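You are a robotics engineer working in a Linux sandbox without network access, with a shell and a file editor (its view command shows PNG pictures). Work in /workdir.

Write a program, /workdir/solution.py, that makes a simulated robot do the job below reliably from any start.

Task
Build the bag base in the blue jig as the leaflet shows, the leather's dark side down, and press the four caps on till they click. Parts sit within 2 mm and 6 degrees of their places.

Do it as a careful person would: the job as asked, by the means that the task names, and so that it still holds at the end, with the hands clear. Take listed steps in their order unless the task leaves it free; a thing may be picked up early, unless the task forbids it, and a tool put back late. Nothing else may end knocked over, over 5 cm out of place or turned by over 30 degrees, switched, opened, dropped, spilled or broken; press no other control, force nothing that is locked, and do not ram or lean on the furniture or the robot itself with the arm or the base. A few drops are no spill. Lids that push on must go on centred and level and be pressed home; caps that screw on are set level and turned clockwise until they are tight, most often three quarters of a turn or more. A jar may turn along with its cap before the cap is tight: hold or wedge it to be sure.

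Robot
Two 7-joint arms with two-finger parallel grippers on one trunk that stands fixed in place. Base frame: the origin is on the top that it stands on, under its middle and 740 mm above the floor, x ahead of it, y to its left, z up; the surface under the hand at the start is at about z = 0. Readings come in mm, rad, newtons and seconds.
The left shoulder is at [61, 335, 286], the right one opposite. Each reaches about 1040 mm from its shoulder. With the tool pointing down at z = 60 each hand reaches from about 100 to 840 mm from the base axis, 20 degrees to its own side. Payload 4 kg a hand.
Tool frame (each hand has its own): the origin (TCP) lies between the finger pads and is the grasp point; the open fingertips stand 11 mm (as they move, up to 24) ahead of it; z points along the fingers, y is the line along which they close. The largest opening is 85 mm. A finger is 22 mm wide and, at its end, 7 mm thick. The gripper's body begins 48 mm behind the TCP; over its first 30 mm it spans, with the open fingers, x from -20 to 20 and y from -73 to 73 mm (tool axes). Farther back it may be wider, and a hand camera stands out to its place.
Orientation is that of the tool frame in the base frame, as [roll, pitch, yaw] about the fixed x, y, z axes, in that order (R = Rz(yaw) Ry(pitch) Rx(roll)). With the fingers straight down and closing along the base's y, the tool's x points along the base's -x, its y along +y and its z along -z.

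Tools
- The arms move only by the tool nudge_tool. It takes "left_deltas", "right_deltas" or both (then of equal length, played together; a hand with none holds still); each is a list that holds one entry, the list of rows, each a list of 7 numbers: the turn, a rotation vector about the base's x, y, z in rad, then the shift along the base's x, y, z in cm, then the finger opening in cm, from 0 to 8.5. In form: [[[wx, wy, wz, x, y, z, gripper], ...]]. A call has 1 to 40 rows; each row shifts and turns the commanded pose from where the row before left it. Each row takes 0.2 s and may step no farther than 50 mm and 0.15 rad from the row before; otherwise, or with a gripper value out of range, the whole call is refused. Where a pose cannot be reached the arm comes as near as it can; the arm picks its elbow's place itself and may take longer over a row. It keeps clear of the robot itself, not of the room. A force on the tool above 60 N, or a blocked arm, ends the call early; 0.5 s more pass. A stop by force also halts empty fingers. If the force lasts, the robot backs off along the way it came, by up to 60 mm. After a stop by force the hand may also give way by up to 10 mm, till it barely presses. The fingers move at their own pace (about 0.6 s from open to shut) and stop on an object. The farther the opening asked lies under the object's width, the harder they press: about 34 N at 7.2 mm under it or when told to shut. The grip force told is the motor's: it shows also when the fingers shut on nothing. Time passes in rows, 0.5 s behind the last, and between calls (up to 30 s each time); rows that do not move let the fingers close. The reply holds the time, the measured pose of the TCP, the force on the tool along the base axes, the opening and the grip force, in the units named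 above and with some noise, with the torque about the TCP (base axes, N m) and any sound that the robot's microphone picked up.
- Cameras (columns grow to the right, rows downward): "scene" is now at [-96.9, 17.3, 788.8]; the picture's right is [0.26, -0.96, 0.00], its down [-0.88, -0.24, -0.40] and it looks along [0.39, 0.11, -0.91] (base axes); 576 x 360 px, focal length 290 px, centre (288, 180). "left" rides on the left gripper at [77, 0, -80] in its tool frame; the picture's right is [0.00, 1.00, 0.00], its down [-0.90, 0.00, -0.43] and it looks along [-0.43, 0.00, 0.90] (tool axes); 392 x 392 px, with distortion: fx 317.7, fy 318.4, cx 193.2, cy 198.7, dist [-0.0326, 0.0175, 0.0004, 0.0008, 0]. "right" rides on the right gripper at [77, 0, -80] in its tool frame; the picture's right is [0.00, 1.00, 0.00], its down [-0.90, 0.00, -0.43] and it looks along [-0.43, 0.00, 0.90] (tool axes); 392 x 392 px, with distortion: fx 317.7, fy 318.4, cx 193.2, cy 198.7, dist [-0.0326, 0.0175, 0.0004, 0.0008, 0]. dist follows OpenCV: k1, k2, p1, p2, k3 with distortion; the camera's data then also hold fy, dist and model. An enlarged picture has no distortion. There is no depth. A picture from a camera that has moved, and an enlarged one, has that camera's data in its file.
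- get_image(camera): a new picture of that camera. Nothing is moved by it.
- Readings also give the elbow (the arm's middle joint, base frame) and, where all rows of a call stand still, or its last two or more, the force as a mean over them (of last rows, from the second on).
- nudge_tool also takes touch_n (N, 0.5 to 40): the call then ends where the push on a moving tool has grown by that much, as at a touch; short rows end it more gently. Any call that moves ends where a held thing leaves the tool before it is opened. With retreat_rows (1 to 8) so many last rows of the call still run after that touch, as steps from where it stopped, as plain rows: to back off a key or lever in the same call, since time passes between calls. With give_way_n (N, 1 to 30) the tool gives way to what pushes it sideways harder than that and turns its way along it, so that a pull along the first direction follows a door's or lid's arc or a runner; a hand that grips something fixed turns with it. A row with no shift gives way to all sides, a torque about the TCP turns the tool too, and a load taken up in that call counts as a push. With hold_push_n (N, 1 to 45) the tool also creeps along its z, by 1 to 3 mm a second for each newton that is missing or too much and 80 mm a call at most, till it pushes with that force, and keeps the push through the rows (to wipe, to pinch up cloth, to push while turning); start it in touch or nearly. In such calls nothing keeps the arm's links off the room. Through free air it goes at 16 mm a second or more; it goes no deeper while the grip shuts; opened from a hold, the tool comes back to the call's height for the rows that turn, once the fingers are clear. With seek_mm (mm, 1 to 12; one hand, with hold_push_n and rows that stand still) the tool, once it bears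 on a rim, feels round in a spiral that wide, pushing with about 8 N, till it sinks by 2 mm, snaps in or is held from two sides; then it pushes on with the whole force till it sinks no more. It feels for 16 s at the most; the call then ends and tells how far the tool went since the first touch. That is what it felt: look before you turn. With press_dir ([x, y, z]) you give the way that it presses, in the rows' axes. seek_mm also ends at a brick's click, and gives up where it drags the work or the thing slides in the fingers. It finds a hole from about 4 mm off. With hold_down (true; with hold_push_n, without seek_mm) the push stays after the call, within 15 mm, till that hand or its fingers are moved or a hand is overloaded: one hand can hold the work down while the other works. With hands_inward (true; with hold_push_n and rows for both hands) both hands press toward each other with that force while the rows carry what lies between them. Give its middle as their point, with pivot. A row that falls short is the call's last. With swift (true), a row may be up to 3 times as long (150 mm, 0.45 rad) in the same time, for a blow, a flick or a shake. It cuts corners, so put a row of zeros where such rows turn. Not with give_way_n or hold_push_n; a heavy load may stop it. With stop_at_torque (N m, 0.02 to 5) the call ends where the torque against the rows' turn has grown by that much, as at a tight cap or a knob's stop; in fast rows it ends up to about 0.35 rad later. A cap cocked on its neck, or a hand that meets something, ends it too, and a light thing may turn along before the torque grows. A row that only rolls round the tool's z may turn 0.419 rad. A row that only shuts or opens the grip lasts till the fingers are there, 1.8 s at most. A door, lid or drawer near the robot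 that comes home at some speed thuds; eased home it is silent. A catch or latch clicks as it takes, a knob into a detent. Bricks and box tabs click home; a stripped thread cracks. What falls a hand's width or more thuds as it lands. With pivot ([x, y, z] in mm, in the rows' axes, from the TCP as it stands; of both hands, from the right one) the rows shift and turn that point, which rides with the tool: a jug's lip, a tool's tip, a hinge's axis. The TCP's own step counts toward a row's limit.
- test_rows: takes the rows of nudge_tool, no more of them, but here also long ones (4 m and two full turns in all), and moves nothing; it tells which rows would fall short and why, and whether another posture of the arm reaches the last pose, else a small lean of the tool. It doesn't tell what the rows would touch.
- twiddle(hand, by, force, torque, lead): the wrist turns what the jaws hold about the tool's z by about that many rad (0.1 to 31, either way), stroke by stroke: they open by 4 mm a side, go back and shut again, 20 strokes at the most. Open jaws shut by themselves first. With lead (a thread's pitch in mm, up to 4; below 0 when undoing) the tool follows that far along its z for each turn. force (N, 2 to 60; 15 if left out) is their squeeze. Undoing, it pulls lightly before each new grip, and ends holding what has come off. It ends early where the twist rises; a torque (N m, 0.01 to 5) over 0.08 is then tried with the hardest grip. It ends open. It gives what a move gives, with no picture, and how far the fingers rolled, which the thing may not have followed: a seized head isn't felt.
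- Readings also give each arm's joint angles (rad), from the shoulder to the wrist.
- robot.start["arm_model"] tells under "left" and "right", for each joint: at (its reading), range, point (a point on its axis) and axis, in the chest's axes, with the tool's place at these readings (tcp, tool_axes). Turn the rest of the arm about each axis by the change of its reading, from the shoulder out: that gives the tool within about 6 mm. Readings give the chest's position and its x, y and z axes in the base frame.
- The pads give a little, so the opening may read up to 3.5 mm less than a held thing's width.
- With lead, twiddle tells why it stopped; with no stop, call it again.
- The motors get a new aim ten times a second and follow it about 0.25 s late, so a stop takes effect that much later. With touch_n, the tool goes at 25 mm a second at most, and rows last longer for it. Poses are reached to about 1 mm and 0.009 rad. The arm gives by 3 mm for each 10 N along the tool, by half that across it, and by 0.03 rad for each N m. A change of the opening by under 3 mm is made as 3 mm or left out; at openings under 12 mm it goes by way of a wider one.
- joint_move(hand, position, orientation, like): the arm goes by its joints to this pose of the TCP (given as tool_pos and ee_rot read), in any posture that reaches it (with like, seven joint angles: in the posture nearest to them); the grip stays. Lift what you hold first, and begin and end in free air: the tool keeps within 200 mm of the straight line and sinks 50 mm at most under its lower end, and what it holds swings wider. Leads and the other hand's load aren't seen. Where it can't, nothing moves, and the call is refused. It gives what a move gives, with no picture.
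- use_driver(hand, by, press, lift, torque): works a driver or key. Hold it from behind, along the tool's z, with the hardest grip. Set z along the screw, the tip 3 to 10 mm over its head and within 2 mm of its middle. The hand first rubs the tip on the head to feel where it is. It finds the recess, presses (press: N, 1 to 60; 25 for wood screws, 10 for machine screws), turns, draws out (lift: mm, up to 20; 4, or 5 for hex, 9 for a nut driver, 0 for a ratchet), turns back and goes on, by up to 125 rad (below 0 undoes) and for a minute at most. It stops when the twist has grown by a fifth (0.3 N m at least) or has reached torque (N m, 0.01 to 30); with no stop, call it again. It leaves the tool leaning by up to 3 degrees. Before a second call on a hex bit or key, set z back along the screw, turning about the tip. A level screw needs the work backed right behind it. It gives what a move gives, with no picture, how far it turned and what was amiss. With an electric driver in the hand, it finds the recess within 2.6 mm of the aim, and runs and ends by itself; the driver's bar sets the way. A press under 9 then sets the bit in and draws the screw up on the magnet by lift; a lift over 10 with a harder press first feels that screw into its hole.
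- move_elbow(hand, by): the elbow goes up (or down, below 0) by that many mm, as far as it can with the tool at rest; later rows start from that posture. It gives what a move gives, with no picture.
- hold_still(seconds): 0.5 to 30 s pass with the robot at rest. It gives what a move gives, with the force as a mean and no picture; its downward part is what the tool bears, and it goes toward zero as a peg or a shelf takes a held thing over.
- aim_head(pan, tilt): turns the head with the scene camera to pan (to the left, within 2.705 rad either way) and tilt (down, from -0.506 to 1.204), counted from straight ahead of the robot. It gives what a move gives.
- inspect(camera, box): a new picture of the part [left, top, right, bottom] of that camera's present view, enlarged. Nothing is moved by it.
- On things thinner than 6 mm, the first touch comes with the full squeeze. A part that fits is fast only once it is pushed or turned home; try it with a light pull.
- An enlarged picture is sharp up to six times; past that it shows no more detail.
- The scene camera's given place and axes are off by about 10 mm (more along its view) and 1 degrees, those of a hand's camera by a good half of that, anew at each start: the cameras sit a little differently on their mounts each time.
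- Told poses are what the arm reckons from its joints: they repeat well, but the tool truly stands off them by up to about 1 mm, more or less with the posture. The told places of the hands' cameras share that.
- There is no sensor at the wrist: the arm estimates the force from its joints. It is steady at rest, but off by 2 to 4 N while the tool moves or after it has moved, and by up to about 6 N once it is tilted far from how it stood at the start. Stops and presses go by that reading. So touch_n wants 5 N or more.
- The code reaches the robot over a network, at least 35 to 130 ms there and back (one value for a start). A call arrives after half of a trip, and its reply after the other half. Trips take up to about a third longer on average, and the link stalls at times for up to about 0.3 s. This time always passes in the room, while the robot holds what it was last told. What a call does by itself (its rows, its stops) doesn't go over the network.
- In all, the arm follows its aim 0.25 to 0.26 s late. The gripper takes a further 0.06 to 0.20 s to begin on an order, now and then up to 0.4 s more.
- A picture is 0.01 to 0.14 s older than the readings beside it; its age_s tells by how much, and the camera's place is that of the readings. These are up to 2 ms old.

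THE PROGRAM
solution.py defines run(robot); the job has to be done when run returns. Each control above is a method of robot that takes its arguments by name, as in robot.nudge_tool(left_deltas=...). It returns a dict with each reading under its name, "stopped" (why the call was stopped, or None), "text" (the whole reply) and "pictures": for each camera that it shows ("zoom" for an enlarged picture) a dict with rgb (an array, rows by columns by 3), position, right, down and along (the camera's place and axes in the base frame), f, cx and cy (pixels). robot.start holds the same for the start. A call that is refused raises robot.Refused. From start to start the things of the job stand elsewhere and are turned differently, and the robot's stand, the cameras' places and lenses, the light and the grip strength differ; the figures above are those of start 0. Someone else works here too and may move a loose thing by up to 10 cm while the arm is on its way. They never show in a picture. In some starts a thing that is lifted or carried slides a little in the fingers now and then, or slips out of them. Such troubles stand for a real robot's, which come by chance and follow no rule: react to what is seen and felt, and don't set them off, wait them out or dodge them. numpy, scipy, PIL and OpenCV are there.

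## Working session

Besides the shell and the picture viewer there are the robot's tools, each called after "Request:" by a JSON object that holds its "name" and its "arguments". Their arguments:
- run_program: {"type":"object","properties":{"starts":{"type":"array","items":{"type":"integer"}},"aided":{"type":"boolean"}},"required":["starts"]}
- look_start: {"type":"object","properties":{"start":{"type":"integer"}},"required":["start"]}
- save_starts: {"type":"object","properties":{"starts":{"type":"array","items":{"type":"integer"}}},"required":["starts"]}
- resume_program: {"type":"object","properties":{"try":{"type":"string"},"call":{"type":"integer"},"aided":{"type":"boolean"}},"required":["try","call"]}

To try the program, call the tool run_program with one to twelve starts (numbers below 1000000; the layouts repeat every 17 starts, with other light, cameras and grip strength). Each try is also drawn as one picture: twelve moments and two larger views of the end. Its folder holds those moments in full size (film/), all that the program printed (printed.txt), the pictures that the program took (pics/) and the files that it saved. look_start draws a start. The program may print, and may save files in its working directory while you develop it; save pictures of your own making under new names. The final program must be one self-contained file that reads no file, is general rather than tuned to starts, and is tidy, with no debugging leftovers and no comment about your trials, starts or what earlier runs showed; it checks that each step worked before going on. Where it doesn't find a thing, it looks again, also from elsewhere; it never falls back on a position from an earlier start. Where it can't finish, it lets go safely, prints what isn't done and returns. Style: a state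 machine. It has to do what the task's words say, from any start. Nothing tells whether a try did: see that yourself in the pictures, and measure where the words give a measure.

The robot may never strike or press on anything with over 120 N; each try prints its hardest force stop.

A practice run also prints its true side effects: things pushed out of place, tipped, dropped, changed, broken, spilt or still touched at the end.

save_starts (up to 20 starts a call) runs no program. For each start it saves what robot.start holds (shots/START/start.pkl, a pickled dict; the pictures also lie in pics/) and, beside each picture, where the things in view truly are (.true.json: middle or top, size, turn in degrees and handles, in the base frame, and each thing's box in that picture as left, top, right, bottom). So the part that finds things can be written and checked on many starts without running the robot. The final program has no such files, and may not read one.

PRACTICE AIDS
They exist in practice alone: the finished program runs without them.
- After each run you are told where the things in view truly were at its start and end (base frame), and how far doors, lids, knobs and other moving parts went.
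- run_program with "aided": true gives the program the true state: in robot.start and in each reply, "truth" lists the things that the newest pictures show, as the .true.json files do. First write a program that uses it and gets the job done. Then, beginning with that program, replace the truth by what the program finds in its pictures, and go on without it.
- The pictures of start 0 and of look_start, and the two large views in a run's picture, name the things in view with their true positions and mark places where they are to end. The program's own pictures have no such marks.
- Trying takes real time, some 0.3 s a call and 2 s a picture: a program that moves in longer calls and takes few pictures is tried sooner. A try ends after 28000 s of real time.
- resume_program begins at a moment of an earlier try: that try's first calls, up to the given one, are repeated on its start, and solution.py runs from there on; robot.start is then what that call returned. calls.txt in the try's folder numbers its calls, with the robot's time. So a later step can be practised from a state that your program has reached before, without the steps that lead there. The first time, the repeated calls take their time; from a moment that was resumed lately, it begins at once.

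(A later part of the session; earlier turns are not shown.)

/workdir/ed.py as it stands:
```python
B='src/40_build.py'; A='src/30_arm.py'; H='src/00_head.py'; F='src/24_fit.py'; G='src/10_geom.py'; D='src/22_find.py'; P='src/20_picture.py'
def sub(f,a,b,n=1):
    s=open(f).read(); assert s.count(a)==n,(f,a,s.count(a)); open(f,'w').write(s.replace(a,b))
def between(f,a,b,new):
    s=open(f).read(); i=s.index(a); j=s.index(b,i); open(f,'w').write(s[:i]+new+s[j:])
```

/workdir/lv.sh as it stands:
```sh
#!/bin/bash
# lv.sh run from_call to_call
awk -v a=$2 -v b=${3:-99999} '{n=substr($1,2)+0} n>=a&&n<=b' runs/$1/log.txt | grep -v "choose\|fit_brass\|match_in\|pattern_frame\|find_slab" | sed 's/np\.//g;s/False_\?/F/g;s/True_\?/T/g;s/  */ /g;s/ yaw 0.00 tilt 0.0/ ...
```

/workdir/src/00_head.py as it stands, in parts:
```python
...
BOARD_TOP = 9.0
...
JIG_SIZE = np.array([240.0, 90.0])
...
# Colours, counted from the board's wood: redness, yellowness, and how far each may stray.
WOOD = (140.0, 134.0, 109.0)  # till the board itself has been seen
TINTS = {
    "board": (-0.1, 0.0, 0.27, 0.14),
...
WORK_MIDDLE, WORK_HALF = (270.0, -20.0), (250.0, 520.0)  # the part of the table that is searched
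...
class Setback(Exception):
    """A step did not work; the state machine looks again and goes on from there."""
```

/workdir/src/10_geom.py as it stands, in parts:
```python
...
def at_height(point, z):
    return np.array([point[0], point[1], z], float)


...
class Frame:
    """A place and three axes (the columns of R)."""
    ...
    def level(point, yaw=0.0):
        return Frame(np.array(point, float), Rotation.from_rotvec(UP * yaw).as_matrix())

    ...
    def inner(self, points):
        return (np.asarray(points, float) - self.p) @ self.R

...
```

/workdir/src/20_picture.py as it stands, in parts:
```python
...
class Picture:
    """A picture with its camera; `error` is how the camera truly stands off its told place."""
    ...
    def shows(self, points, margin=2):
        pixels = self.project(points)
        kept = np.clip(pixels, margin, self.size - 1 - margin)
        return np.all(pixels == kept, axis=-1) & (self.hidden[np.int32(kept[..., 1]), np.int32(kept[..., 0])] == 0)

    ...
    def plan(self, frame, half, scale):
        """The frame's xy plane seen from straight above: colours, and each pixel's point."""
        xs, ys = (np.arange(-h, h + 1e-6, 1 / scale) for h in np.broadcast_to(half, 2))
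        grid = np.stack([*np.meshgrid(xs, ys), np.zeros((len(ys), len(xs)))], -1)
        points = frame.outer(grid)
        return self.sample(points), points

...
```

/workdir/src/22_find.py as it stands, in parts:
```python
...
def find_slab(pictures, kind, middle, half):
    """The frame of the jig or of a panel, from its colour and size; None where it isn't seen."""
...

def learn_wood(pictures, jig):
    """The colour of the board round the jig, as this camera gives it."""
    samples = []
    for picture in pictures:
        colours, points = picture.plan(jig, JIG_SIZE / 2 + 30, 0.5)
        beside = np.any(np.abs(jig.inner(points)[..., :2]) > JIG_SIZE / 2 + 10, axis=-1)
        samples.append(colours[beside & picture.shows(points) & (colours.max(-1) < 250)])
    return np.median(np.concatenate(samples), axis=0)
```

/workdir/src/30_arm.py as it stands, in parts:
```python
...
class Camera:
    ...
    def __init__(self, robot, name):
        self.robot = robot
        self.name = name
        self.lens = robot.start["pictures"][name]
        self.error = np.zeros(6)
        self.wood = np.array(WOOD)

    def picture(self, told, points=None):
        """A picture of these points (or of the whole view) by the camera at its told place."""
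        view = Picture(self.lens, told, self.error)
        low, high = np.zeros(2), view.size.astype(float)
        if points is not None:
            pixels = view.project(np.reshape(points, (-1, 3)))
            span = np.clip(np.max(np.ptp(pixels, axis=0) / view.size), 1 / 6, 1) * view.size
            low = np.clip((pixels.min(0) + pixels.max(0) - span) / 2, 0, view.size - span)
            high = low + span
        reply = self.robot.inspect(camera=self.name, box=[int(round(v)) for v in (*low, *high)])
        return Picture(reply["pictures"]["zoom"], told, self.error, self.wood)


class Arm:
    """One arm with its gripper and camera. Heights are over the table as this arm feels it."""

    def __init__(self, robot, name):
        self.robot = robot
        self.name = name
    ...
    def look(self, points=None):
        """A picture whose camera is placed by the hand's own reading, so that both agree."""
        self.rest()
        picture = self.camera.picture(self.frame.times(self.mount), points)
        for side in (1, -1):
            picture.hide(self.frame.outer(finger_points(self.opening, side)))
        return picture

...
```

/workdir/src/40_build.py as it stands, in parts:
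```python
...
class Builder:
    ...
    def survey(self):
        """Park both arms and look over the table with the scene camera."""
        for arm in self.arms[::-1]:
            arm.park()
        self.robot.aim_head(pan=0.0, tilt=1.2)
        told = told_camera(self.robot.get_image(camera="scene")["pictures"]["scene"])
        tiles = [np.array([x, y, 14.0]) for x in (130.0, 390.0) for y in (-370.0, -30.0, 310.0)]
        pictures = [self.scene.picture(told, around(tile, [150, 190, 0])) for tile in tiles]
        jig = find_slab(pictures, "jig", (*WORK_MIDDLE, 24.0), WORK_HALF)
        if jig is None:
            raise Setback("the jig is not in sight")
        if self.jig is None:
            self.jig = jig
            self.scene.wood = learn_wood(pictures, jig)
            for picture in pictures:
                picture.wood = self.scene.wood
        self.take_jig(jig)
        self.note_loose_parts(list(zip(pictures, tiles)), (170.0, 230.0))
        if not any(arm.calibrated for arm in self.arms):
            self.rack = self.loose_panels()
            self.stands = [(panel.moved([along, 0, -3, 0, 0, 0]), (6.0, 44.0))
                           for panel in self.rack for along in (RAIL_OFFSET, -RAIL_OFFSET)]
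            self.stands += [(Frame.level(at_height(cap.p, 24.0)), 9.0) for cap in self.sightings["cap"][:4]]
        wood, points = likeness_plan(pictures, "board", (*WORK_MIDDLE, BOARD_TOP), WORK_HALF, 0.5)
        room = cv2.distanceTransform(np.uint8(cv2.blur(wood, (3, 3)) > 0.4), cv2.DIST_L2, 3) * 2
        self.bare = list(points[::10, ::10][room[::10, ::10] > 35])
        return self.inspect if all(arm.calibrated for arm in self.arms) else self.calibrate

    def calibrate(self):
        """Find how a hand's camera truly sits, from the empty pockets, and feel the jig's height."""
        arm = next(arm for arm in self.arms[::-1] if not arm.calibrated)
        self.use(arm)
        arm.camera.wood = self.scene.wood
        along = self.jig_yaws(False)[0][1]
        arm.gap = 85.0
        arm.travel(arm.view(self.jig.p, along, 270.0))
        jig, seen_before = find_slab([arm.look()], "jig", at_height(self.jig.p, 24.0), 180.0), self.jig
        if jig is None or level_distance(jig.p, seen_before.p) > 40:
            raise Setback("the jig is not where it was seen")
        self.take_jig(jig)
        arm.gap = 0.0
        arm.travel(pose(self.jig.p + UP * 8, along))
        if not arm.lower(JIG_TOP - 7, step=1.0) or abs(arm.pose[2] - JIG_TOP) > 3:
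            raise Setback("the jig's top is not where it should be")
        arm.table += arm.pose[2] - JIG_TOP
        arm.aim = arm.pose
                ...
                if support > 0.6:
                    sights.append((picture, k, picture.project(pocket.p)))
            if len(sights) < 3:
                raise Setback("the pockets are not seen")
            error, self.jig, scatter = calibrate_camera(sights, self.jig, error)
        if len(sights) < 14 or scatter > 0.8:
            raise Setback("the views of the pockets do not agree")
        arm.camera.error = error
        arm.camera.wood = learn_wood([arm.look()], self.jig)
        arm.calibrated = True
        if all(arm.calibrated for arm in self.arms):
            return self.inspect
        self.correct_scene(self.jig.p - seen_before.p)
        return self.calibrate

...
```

```bash
cd /workdir && python - <<'EOF'
from ed import *
sub(H,'WOOD = (140.0, 134.0, 109.0)  # till the board itself has been seen\n','')
sub(A,'self.wood = np.array(WOOD)','self.wood = np.ones(3)')
between(D,'def learn_wood','    return np.median(np.concat','''def learn_wood(pictures, jig, margin=30.0):
    """The colour of the board round the jig, as this camera gives it."""
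    samples = []
    for picture in pictures:
        colours, points = picture.plan(jig, JIG_SIZE / 2 + margin, 0.5)
        beside = np.any(np.abs(jig.inner(points)[..., :2]) > JIG_SIZE / 2 + 10, axis=-1)
        samples.append(colours[beside & picture.shows(points) & (colours.max(-1) < 250)])
''')
sub(A,'''        return Picture(reply["pictures"]["zoom"], told, self.error, self.wood)
''','''        return Picture(reply["pictures"]["zoom"], told, self.error, self.wood)

    def balance(self, pictures, jig, margin=30.0):
        """Take the board's colour in these pictures as the one that all colours are counted from."""
        self.wood = learn_wood(pictures, jig, margin)
        for picture in pictures:
            picture.wood = self.wood
''')
sub(D,'def learn_wood(pictures, jig, margin=30.0):','def learn_wood(pictures, jig, margin):')
sub(B,'''        jig = find_slab(pictures, "jig", (*WORK_MIDDLE, 24.0), WORK_HALF)
        if jig is None:
            raise Setback("the jig is not in sight")
        if self.jig is None:
            self.jig = jig
            self.scene.wood = learn_wood(pictures, jig)
            for picture in pictures:
                picture.wood = self.scene.wood
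''','''        if self.jig is None:
            self.scene.balance(pictures, Frame.level((*WORK_MIDDLE, BOARD_TOP), np.pi / 2), 70.0)
        jig = find_slab(pictures, "jig", (*WORK_MIDDLE, 24.0), WORK_HALF)
        if jig is None:
            raise Setback("the jig is not in sight")
        if self.jig is None:
            self.jig = jig
            self.scene.balance(pictures, jig)
''')
sub(B,'''        arm.camera.wood = self.scene.wood
''','')
sub(B,'''        jig, seen_before = find_slab([arm.look()], "jig", at_height(self.jig.p, 24.0), 180.0), self.jig
''','''        pictures, seen_before = [arm.look()], self.jig
        arm.camera.balance(pictures, self.jig)
        jig = find_slab(pictures, "jig", at_height(self.jig.p, 24.0), 180.0)
''')
sub(B,'arm.camera.wood = learn_wood([arm.look()], self.jig)','arm.camera.balance([arm.look()], self.jig)')
EOF
n=$(grep -m1 '!! Setback the jig' runs/037_start18/log.txt | sed 's/^\[\([0-9]*\)\].*/\1/'); awk -v a=$((n-35)) -v b=$((n)) '{n=substr($1,2)+0} n>=a&&n<=b' runs/037_start18/log.txt | cut -c1-170 | grep -v choose; echo; W=170 ./lv.sh 037_start21 180 330 | grep -v "locate\|settle\|{"
```

```text
[592]     find_slab lining -> F([250. 214.  24.] yaw 101.53 tilt 0.0)
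[592]     measure_panel lining -> F([249.69 214.73  23.93] yaw 101.55 tilt 0.5)
[592] == grasp right 706.5 4 2 0 
[595]    settle 1 [249.69 214.73  30.25  -1.37   0.     0.  ] [ 0.15 -0.22 -0.25 -0.33  0.    1.59]
[596]    feel [249.69 214.73  14.18] False [249.61 215.1   13.5   -1.37   0.     0.  ] [-1.8, 0.4, 0.5] 68.4
[597]    grip (50.0,) 56.0 22.7
[598] == fit_panel right 713.5 4 2 0 F([ -0.36  -0.   -10.13] yaw 180.00 tilt 180.0)
[599] DROP 41 44 [219.89 -31.11  56.87  -1.57   0.     0.  ]
[601]    grip (64.0,) 64.8 0.1
[601] !! Setback forced drop
[601] == recover right 718.1 4 2 0 F([ -0.36  -0.   -10.13] yaw 180.00 tilt 180.0)
[603]    grip (74.8,) 74.8 0.0
[604] == survey right 721.5 4 2 0 
[612]       truth lining(219,-31,49 y-89 t0)
[618]     find_slab jig -> F([220. -48.  24.] yaw 90.07 tilt 0.0)
[618]     find_slab lining -> F([232. -36.  24.] yaw 90.07 tilt 0.0)
[618] {'leather': [], 'stiffener': [], 'lining': [[232.0, -36.0]], 'foot': [], 'cap': [[292.0, -241.0], [292.0, -293.0], [294.0, -345.0], [294.0, -395.0], [385.0, -286.0]
[618] == inspect right 729.8 4 2 0 
[623]     find_slab jig -> None
[623] !! Setback the jig is not where it was seen
[623] == recover right 742.0 4 2 0 

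[185] measure_foot -> F([214.6 -33.52 37. ])
[185] == grasp left 213.6 1 0 0 
[189] feel [214.6 -33.52 40. ] F [214.05 -33.21 39.8 0. 0. 0. ] [0.6, -0.2, -0.1] 13.7
[190] grip (0.0,) 4.0 21.0
[191] == fit_foot left 222.7 1 0 0 F([-0.55 -0. 2.9 ] yaw 180.00 tilt 179.9)
[203] feel [234.82 127.68 28.6 ] T [235.38 127.74 34.8 0. 0.01 0. ] [-1.6, -2.6, 0.3] 4.0
[203] insert [235.51 127.74 28. ] 5.10 [-0.55 -0. 2.9 ] part [235.91 127.74 31.9 ]
[205] grip (14.0,) 14.1 0.1
[206] == inspect left 238.8 2 0 0 
[210] truth foot(235,128,35 y-90 t0)
[210] == seek left 241.9 2 0 0 
[210] == seek_small left 241.9 2 0 0 
[218] measure_foot -> F([ 223.17 -114.38 18. ])
[218] == grasp left 249.4 2 0 0 
[225] feel [ 223.12 -114.13 20.9 ] F [ 223.45 -113.99 21.9 0. 0. 0. ] [0.1, -0.5, 1.0] 14.1
[226] grip (0.0,) 4.0 21.0
[227] == fit_foot left 260.7 2 0 0 F([ 0.24 -0. 3.8 ] yaw 180.00 tilt 179.8)
[228] DROP 5 21 [ 223.12 -114.13 70. 0. 0. 0. ]
[229] STOP stopped in row 2 (left hand): the held thing left the tool; the commanded pose is now the measured one
[230] grip (8.0,) 8.0 0.1
[230] !! Setback forced drop
[230] == recover left 263.4 2 0 0 F([ 0.24 -0. 3.8 ] yaw 180.00 tilt 179.8)
[232] grip (18.0,) 18.1 0.0
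[232] == survey left 265.8 2 0 0 
[241] truth foot(224,-114,21 y116 t0)
[247] == inspect left 277.0 2 0 0 
[252] == seek left 290.6 2 0 0 
[252] == seek_small left 290.6 2 0 0 
[261] measure_foot -> F([ 224.21 -114.1 18. ])
[261] == grasp left 300.9 2 0 0 
[266] feel [ 224.81 -113.89 21.1 ] F [ 224.3 -113.96 21.7 -0. 0. -0.01] [0.7, -1.5, 0.2] 13.7
[267] grip (0.0,) 4.0 20.7
[268] == fit_foot left 310.8 2 0 0 F([ 0.19 -0. 3.5 ] yaw 180.00 tilt 180.0)
[273] STOP stopped in row 5 (left hand): the held thing left the tool; the commanded pose is now the measured one
[273] !! Setback the left arm was stopped: stopped in row 5 (left hand): the held thing left the tool; the commanded pose is now the measured one
[273] == recover left 316.3 2 0 0 F([ 0.19 -0. 3.5 ] yaw 180.00 tilt 180.0)
[275] grip (10.0,) 10.1 0.1
[276] == survey left 319.9 2 0 0 
[286] truth foot(214,-22,40 y111 t0)
[290] == inspect left 331.2 2 0 0 
[295] == seek left 344.1 2 0 0 
[295] == seek_small left 344.1 2 0 0 
[305] measure_foot -> F([ 86.17 -48.88 9. ])
[305] == grasp left 357.0 2 0 0 
[310] feel [ 87.41 -48.36 11.8 ] F [ 86.16 -49.07 11.8 2.61 -0. -0. ] [0.4, -1.4, 1.1] 14.4
[311] grip (0.0,) 4.0 21.6
[312] == fit_foot left 366.9 2 0 0 F([-0.08 -0. 2.8 ] yaw 180.00 tilt 179.9)
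[320] STOP stopped in row 3 (left hand): the force on the tool passed its limit at 60 N (the readings are from after the stop); the commanded pose is now the measured one
[320] !! Setback the left arm was stopped: stopped in row 3 (left hand): the force on the tool passed its limit at 60 N (the readings are from after the stop); the comman
[320] == recover left 379.3 2 0 0 F([-0.08 -0. 2.8 ] yaw 180.00 tilt 179.9)
[322] == find_jig left 381.4 2 0 0 F([-0.08 -0. 2.8 ] yaw 180.00 tilt 179.9)
[325] truth foot(303,-6,196 y-76 t0) foot(215,-23,40 y111 t0)
[328] truth foot(183,-6,196 y-76 t0)
[328] == fit_foot left 388.5 2 0 0 F([-0.08 -0. 2.8 ] yaw 180.00 tilt 179.9)
```

```bash
cd /workdir && wc -l src/*.py && cat mk.sh && cat ed.py && cat src/00_head.py src/10_geom.py
```

```text
   84 src/00_head.py
  121 src/10_geom.py
   73 src/20_picture.py
   87 src/22_find.py
  330 src/24_fit.py
  253 src/30_arm.py
  810 src/40_build.py
 1758 total
#!/bin/bash
# mk.sh [clean | RUN CALL [extra.py]]
cd /workdir
if [ "$1" = clean ]; then cat src/*.py > solution.py; else cat src/*.py dbg.py > solution.py; fi
if [ -n "$2" ]; then echo "_RESUME='$(cat runs/$1/s$(printf %04d $2).txt)'" >> solution.py; fi
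if [ -n "$3" ]; then cat $3 >> solution.py; fi
if [ -n "$X" ]; then cat $X >> solution.py; fi
python -m py_compile solution.py && (python -m pyflakes solution.py 2>/dev/null | head)
B='src/40_build.py'; A='src/30_arm.py'; H='src/00_head.py'; F='src/24_fit.py'; G='src/10_geom.py'; D='src/22_find.py'; P='src/20_picture.py'
def sub(f,a,b,n=1):
    s=open(f).read(); assert s.count(a)==n,(f,a,s.count(a)); open(f,'w').write(s.replace(a,b))
def between(f,a,b,new):
    s=open(f).read(); i=s.index(a); j=s.index(b,i); open(f,'w').write(s[:i]+new+s[j:])
"""Build the bag base in the blue jig: four feet, three panels, four caps.

The scene camera finds the parts roughly. The hand cameras, calibrated on the
jig's pockets, measure them and their places finely. A state machine (class
Builder) looks at the jig, fetches the next part, fits it and checks it.
Lengths are in mm, angles in rad, forces in N.
"""

from contextlib import suppress
from dataclasses import dataclass
from functools import cached_property, partial
from itertools import product

import cv2
import numpy as np
from scipy.optimize import least_squares
from scipy.spatial.transform import Rotation

# Heights over the table.
BOARD_TOP = 9.0
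RAIL_TOP = 21.5
JIG_TOP = 28.0
POCKET_FLOOR = 23.0
SURFACES = np.array([0.0, BOARD_TOP, POCKET_FLOOR, JIG_TOP])

# Sizes of the parts.
JIG_SIZE = np.array([240.0, 90.0])
PANEL_SIZE = np.array([200.0, 56.0])
PANEL_CORNER = 13.0
PANELS = {"leather": 4.0, "stiffener": 3.0, "lining": 3.0}  # thicknesses, in the leaflet's order
PATTERN = np.array([[75.0, 15, 0], [75, -15, 0], [-75, 15, 0], [-75, -15, 0]])  # pockets and holes
POCKET_RADIUS = 8.0
HOLE_RADIUS = 2.7
HEAD_RADIUS = 7.5
HEAD_HEIGHT = 9.0
PIN_RADIUS = 2.0
PIN_TIP_RADIUS = 0.95
PIN_LENGTH = 15.0
HEAD_TOP = POCKET_FLOOR + HEAD_HEIGHT
PIN_TOP = HEAD_TOP + PIN_LENGTH
STACK_TOPS = HEAD_TOP + np.cumsum([0.0, *PANELS.values()])  # with no, one, two and three panels on
CAP_RADIUS = 7.5
CAP_CROWN_RADIUS = 7.0
BORE_RADIUS = 2.15
CAP_HEIGHT = 7.6  # to the rim of its crown
CAP_DOME = 0.9
CAP_HOME = PIN_TOP + 4.0  # the rim of its crown, once it has clicked
RAIL_OFFSET = 53.0  # the rack's two rails, from the middle of a panel on it

# Colours, counted from the board's wood: redness, yellowness, and how far each may stray.
TINTS = {
    "board": (-0.1, 0.0, 0.27, 0.14),
    "jig": (-0.55, -0.75, 0.45, 0.3),
    "light side": (0.3, 0.16, 0.18, 0.17),
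    "dark side": (0.3, -0.14, 0.2, 0.17),
    "stiffener": (-0.18, -0.35, 0.16, 0.075),
    "cap": (-0.3, -0.24, 0.3, 0.15),
    "lining": (0.87, -0.35, 0.4, 0.3),
}
BRASS_YELLOWNESS = 0.36

# The hand.
FINGERTIP = 24.0  # from the TCP to the closed fingertips, the point that poses here stand for
DOWN = np.diag([-1.0, 1.0, -1.0])
UP = np.array([0.0, 0.0, 1.0])
WRIST_LENGTH = 333.5  # from the fingertips back to the wrist's middle
HAND_SPINE = np.array([[60, 0, -110], [0, 40, -100], [0, -40, -100], [0, 0, -200], [0, 0, -WRIST_LENGTH]])
WRIST_REACH = (235.0, 730.0)  # least and greatest distance of the wrist from the shoulder
POST_RADIUS = 74.0  # nothing lies nearer to the mast's or an arm's axis
TRAVEL_HEIGHT = 70.0
ROOMY = 200.0  # this far ahead of the robot, a hand turns freely
OVERVIEW_HEIGHT = 310.0  # clears all that stands on the table
GATES = {"left": (280.0, 120.0, 200.0), "right": (280.0, -120.0, 200.0)}  # on the way to and from the parks
PARKS = {"left": (400.0, 450.0, 430.0), "right": (420.0, -420.0, 430.0)}
MEETING = np.array([380.0, 0.0, 260.0])  # where a panel is passed from hand to hand
WORK_MIDDLE, WORK_HALF = (270.0, -20.0), (250.0, 520.0)  # the part of the table that is searched
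MOST_STEPS = 500
MOST_SETBACKS_A_PART = 24


class Setback(Exception):
    """A step did not work; the state machine looks again and goes on from there."""


# ---------------------------------------------------------------- geometry

def unit(v):
    return v / np.linalg.norm(v, axis=-1, keepdims=True)


def heading(angle):
    angle = np.asarray(angle, float)
    return np.stack([np.cos(angle), np.sin(angle), np.zeros_like(angle)], -1)


def wrap(angle, period=2 * np.pi):
    return (angle + period / 2) % period - period / 2


def level_distance(a, b):
    return float(np.hypot(a[0] - b[0], a[1] - b[1]))


def at_height(point, z):
    return np.array([point[0], point[1], z], float)


@dataclass
class Frame:
    """A place and three axes (the columns of R)."""
    p: np.ndarray
    R: np.ndarray

    @staticmethod
    def level(point, yaw=0.0):
        return Frame(np.array(point, float), Rotation.from_rotvec(UP * yaw).as_matrix())

    @property
    def yaw(self):
        return float(np.arctan2(self.R[1, 0], self.R[0, 0]))

    @property
    def tilt(self):
        return float(np.arccos(np.clip(self.R[2, 2], -1, 1)))

    def outer(self, points):
        return self.p + np.asarray(points, float) @ self.R.T

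    def inner(self, points):
        return (np.asarray(points, float) - self.p) @ self.R

    def times(self, other):
        return Frame(self.outer(other.p), self.R @ other.R)

    def inverse(self):
        return Frame(-self.p @ self.R, self.R.T)

    def moved(self, step):
        """This frame shifted by step[:3] and turned by step[3:], along its own axes."""
        return self.times(Frame(np.asarray(step[:3], float), Rotation.from_rotvec(step[3:6]).as_matrix()))


def pose(point, yaw, lean=0.0, roll=0.0):
    """A hand's pose: the fingertips' place, then yaw, lean (camera side up) and roll."""
    return np.array([*point, yaw, lean, roll], float)


def hand_frame(hand_pose):
    return Frame(hand_pose[:3].copy(), Rotation.from_euler("ZYX", hand_pose[3:]).as_matrix() @ DOWN)


def hand_pose(frame, near_yaw):
    yaw, lean, roll = Rotation.from_matrix(frame.R @ DOWN).as_euler("ZYX")
    return pose(frame.p, near_yaw + wrap(yaw - near_yaw), lean, roll)


def wrist_of(hand_pose):
    return hand_frame(hand_pose).outer(HAND_SPINE[-1])


def raised(start, by):
    return start + np.array([0, 0, by, 0, 0, 0])


def finger_rise(gap):
    """How far the fingertips draw back from their closed place at this opening."""
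    return 57.0 - np.sqrt(57.15 ** 2 - (gap / 2 - 6) ** 2)


def finger_points(gap, side):
    """Points on the outside of one finger, in the hand's frame."""
    sections = ((0, 11, 7), (8, 11, 9), (20, 11, 14), (38, 20, 25), (70, 20, 35))  # height, half width, thickness
    return np.array([(x, side * (gap / 2 + y), -height - finger_rise(gap)) for height, half, thickness in sections
                     for x in np.linspace(-half, half, 5) for y in (0, thickness / 2, thickness)])


def hand_points(gap):
    """Points on the outside of the fingers and of the gripper's body, in the hand's frame."""
    body = [46 * heading(angle) - UP * height for angle in np.arange(12) * np.pi / 6 for height in range(100, 240, 20)]
    return np.vstack([finger_points(gap, 1), finger_points(gap, -1), body])


def clearance(points, boxes):
    """The least distance of the points from boxes, each given by its top's frame and its half size."""
    least = np.inf
    for top, half in boxes:
        local = top.inner(points)
        least = min(least, np.maximum((np.abs(local[:, :2]) - half).max(1), local[:, 2]).min())
    return least


def lift_over(points, boxes):
    """How far the points have to rise to pass over the boxes that they are above or close to."""
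    lift = 0.0
    for top, half in boxes:
        local = top.inner(points)
        lift = max(lift, -local[(np.abs(local[:, :2]) - half).max(1) < 4, 2].min(initial=0.0))
    return lift


def around(point, half):
    """The corners of a level square round a point."""
    return point + half * np.array([[1, 1, 0], [1, -1, 0], [-1, 1, 0], [-1, -1, 0]])
```

```bash
cd /workdir && cat src/20_picture.py src/22_find.py
```

```text
# ---------------------------------------------------------------- pictures

def told_camera(data):
    axes = np.array([data["right"], data["down"], data["along"]], float).T
    return Frame(np.array(data["position"], float), Rotation.from_matrix(axes).as_matrix())


class Picture:
    """A picture with its camera; `error` is how the camera truly stands off its told place."""

    def __init__(self, data, told, error, wood=np.ones(3)):
        self.rgb = np.asarray(data["rgb"], np.float32)
        self.told = told
        self.camera = self.told.moved(error)
        self.focal = np.array([data["f"], data.get("fy", data["f"])], float)
        self.middle = np.array([data["cx"], data["cy"]], float) - 0.5
        self.size = np.array(self.rgb.shape[1::-1])
        self.wood = np.asarray(wood, np.float32)
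        self.hidden = np.zeros(self.rgb.shape[:2], np.uint8)

    @cached_property
    def slopes(self):
        """The colours' change from pixel to pixel, to the right and downward."""
        smooth = cv2.GaussianBlur(self.rgb, (0, 0), 1.0 if self.focal[0] < 1000 else 1.4)
        return np.gradient(smooth, axis=1), np.gradient(smooth, axis=0)

    @cached_property
    def sharp_slopes(self):
        """The same, without the soft changes of shade and gloss."""
        return [slope - cv2.GaussianBlur(slope, (0, 0), 2.5) for slope in self.slopes]

    def project(self, points):
        seen = self.camera.inner(points)
        return self.middle + self.focal * seen[..., :2] / np.maximum(seen[..., 2:], 1.0)

    def rays(self, pixels):
        flat = (np.asarray(pixels, float) - self.middle) / self.focal
        return unit(np.concatenate([flat, np.ones_like(flat[..., :1])], -1) @ self.camera.R.T)

    def on_plane(self, pixels, z):
        rays = self.rays(pixels)
        return self.camera.p + rays * (z - self.camera.p[2]) / rays[..., 2:]

    def hide(self, points):
        """Leave out what lies behind the body that these points span."""
        cv2.fillConvexPoly(self.hidden, cv2.convexHull(np.int32(self.project(points))), 1)

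    def shows(self, points, margin=2):
        pixels = self.project(points)
        kept = np.clip(pixels, margin, self.size - 1 - margin)
        return np.all(pixels == kept, axis=-1) & (self.hidden[np.int32(kept[..., 1]), np.int32(kept[..., 0])] == 0)

    def sample(self, points):
        """The colours at a two-dimensional array of points."""
        pixels = self.project(points).astype(np.float32)
        return cv2.remap(self.rgb, pixels[..., 0], pixels[..., 1], cv2.INTER_LINEAR, borderMode=cv2.BORDER_REPLICATE)

    def pixels_per_mm(self, point):
        return float(self.focal[0] / self.camera.inner(point)[2])

    def plan(self, frame, half, scale):
        """The frame's xy plane seen from straight above: colours, and each pixel's point."""
        xs, ys = (np.arange(-h, h + 1e-6, 1 / scale) for h in np.broadcast_to(half, 2))
        grid = np.stack([*np.meshgrid(xs, ys), np.zeros((len(ys), len(xs)))], -1)
        points = frame.outer(grid)
        return self.sample(points), points

    def tints(self, colours):
        """Redness and yellowness (logs of R/G and G/B), counted from those of the board's wood."""
        logs = np.log(colours + 4.0) - np.log(self.wood + 4.0)
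        return logs[..., 0] - logs[..., 1], logs[..., 1] - logs[..., 2]


# ---------------------------------------------------------------- finding things roughly

def likeness(picture, colours, kind):
    """From 0 to 1: how well the colours agree with those of this kind of thing."""
    if kind == "leather":
        return np.maximum(likeness(picture, colours, "light side"), likeness(picture, colours, "dark side"))
    red, yellow = picture.tints(colours)
    if kind == "foot":
        return np.clip((yellow - BRASS_YELLOWNESS) * 8 + 0.5, 0, 1) * (red < 0.6)
    own_red, own_yellow, red_spread, yellow_spread = TINTS[kind]
    return np.exp(-(((red - own_red) / red_spread) ** 2 + ((yellow - own_yellow) / yellow_spread) ** 2) ** 2)


def share(picture, kind, frame, half):
    """How much of a patch in the frame's xy plane shows the colour of this kind of thing."""
    colours, points = picture.plan(frame, half, 1.0)
    return float(np.mean(likeness(picture, colours, kind) * picture.shows(points)))


def likeness_plan(pictures, kind, middle, half, scale):
    """The likeness over a level patch, put together from the pictures, and each pixel's point."""
    plan = 0.0
    for picture in pictures:
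        colours, points = picture.plan(Frame.level(middle), half, scale)
        plan = np.maximum(plan, picture.shows(points) * likeness(picture, colours, kind))
    return plan.astype(np.float32), points


def find_slab(pictures, kind, middle, half):
    """The frame of the jig or of a panel, from its colour and size; None where it isn't seen."""
    size = JIG_SIZE if kind == "jig" else PANEL_SIZE
    scale, border = 0.5, 8.0
    plan, points = likeness_plan(pictures, kind, middle, half, scale)
    reach = int((np.hypot(*size) / 2 + border) * scale)
    xs, ys = np.meshgrid(*[np.arange(-reach, reach + 1) / scale] * 2)

    def rectangle(yaw, size):
        beyond = np.maximum(np.abs(xs * np.cos(yaw) + ys * np.sin(yaw)) - size[0] / 2,
                            np.abs(ys * np.cos(yaw) - xs * np.sin(yaw)) - size[1] / 2)
        return np.clip(0.5 - beyond * scale, 0, 1)

    def best_place(yaw):
        inside = rectangle(yaw, size)
        around = rectangle(yaw, size + 2 * border) - inside
        if kind == "jig":
            inside -= rectangle(yaw, PANEL_SIZE)  # where panels may cover it
        pattern = (inside / inside.sum() - around / around.sum()).astype(np.float32)
        _, score, _, (column, row) = cv2.minMaxLoc(cv2.filter2D(plan, -1, pattern, borderType=cv2.BORDER_CONSTANT))
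        return score, yaw, row, column

    yaw = max(map(best_place, np.arange(0, np.pi, 0.1)))[1]
    score, yaw, row, column = max(map(best_place, yaw + np.linspace(-0.07, 0.07, 11)))
    return Frame.level(points[row, column], yaw % np.pi) if score > (0.45 if kind == "jig" else 0.25) else None


def find_small(picture, kind, middle, half):
    """Places that may hold a foot or a cap, each with a score: brass spots, or grey ones unlike all round them."""
    colours, points = picture.plan(Frame.level(middle), half, 1.0)

    def blurred(plan, width):
        return cv2.GaussianBlur(np.float32(plan), (0, 0), width)

    score = blurred(likeness(picture, colours, kind), 3)
    if kind == "cap":
        light = np.log(colours.mean(-1) + 8)
        detail = np.abs(blurred(light, 1) - blurred(light, 3))
        traits = blurred(np.dstack([*picture.tints(colours), 0.4 * light, 3 * detail]), 3.5)
        shifts = np.rint(20 * heading(np.arange(48) * np.pi / 24)[:, :2]).astype(int)
        unlike = np.min([np.linalg.norm(traits - np.roll(traits, shift, (0, 1)), axis=-1) for shift in shifts], axis=0)
        grey_round = np.median([np.roll(score, shift, (0, 1)) for shift in shifts], axis=0)
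        print_round = blurred(light < blurred(light, 10) - 0.3, 30) * grey_round > 0.012  # as on the leaflet
        score = np.tanh(6 * unlike) * np.minimum(1, 2 * score) * (1 - 0.3 * grey_round) * ~print_round
    score = score * picture.shows(points, 8 * picture.pixels_per_mm(middle))
    peaks = (score > 0.3) & (score == cv2.dilate(score, np.ones((19, 19))))
    return list(zip(score[peaks], points[peaks]))


def learn_wood(pictures, jig, margin):
    """The colour of the board round the jig, as this camera gives it."""
    samples = []
    for picture in pictures:
        colours, points = picture.plan(jig, JIG_SIZE / 2 + margin, 0.5)
        beside = np.any(np.abs(jig.inner(points)[..., :2]) > JIG_SIZE / 2 + 10, axis=-1)
        samples.append(colours[beside & picture.shows(points) & (colours.max(-1) < 250)])
    return np.median(np.concatenate(samples), axis=0)
```

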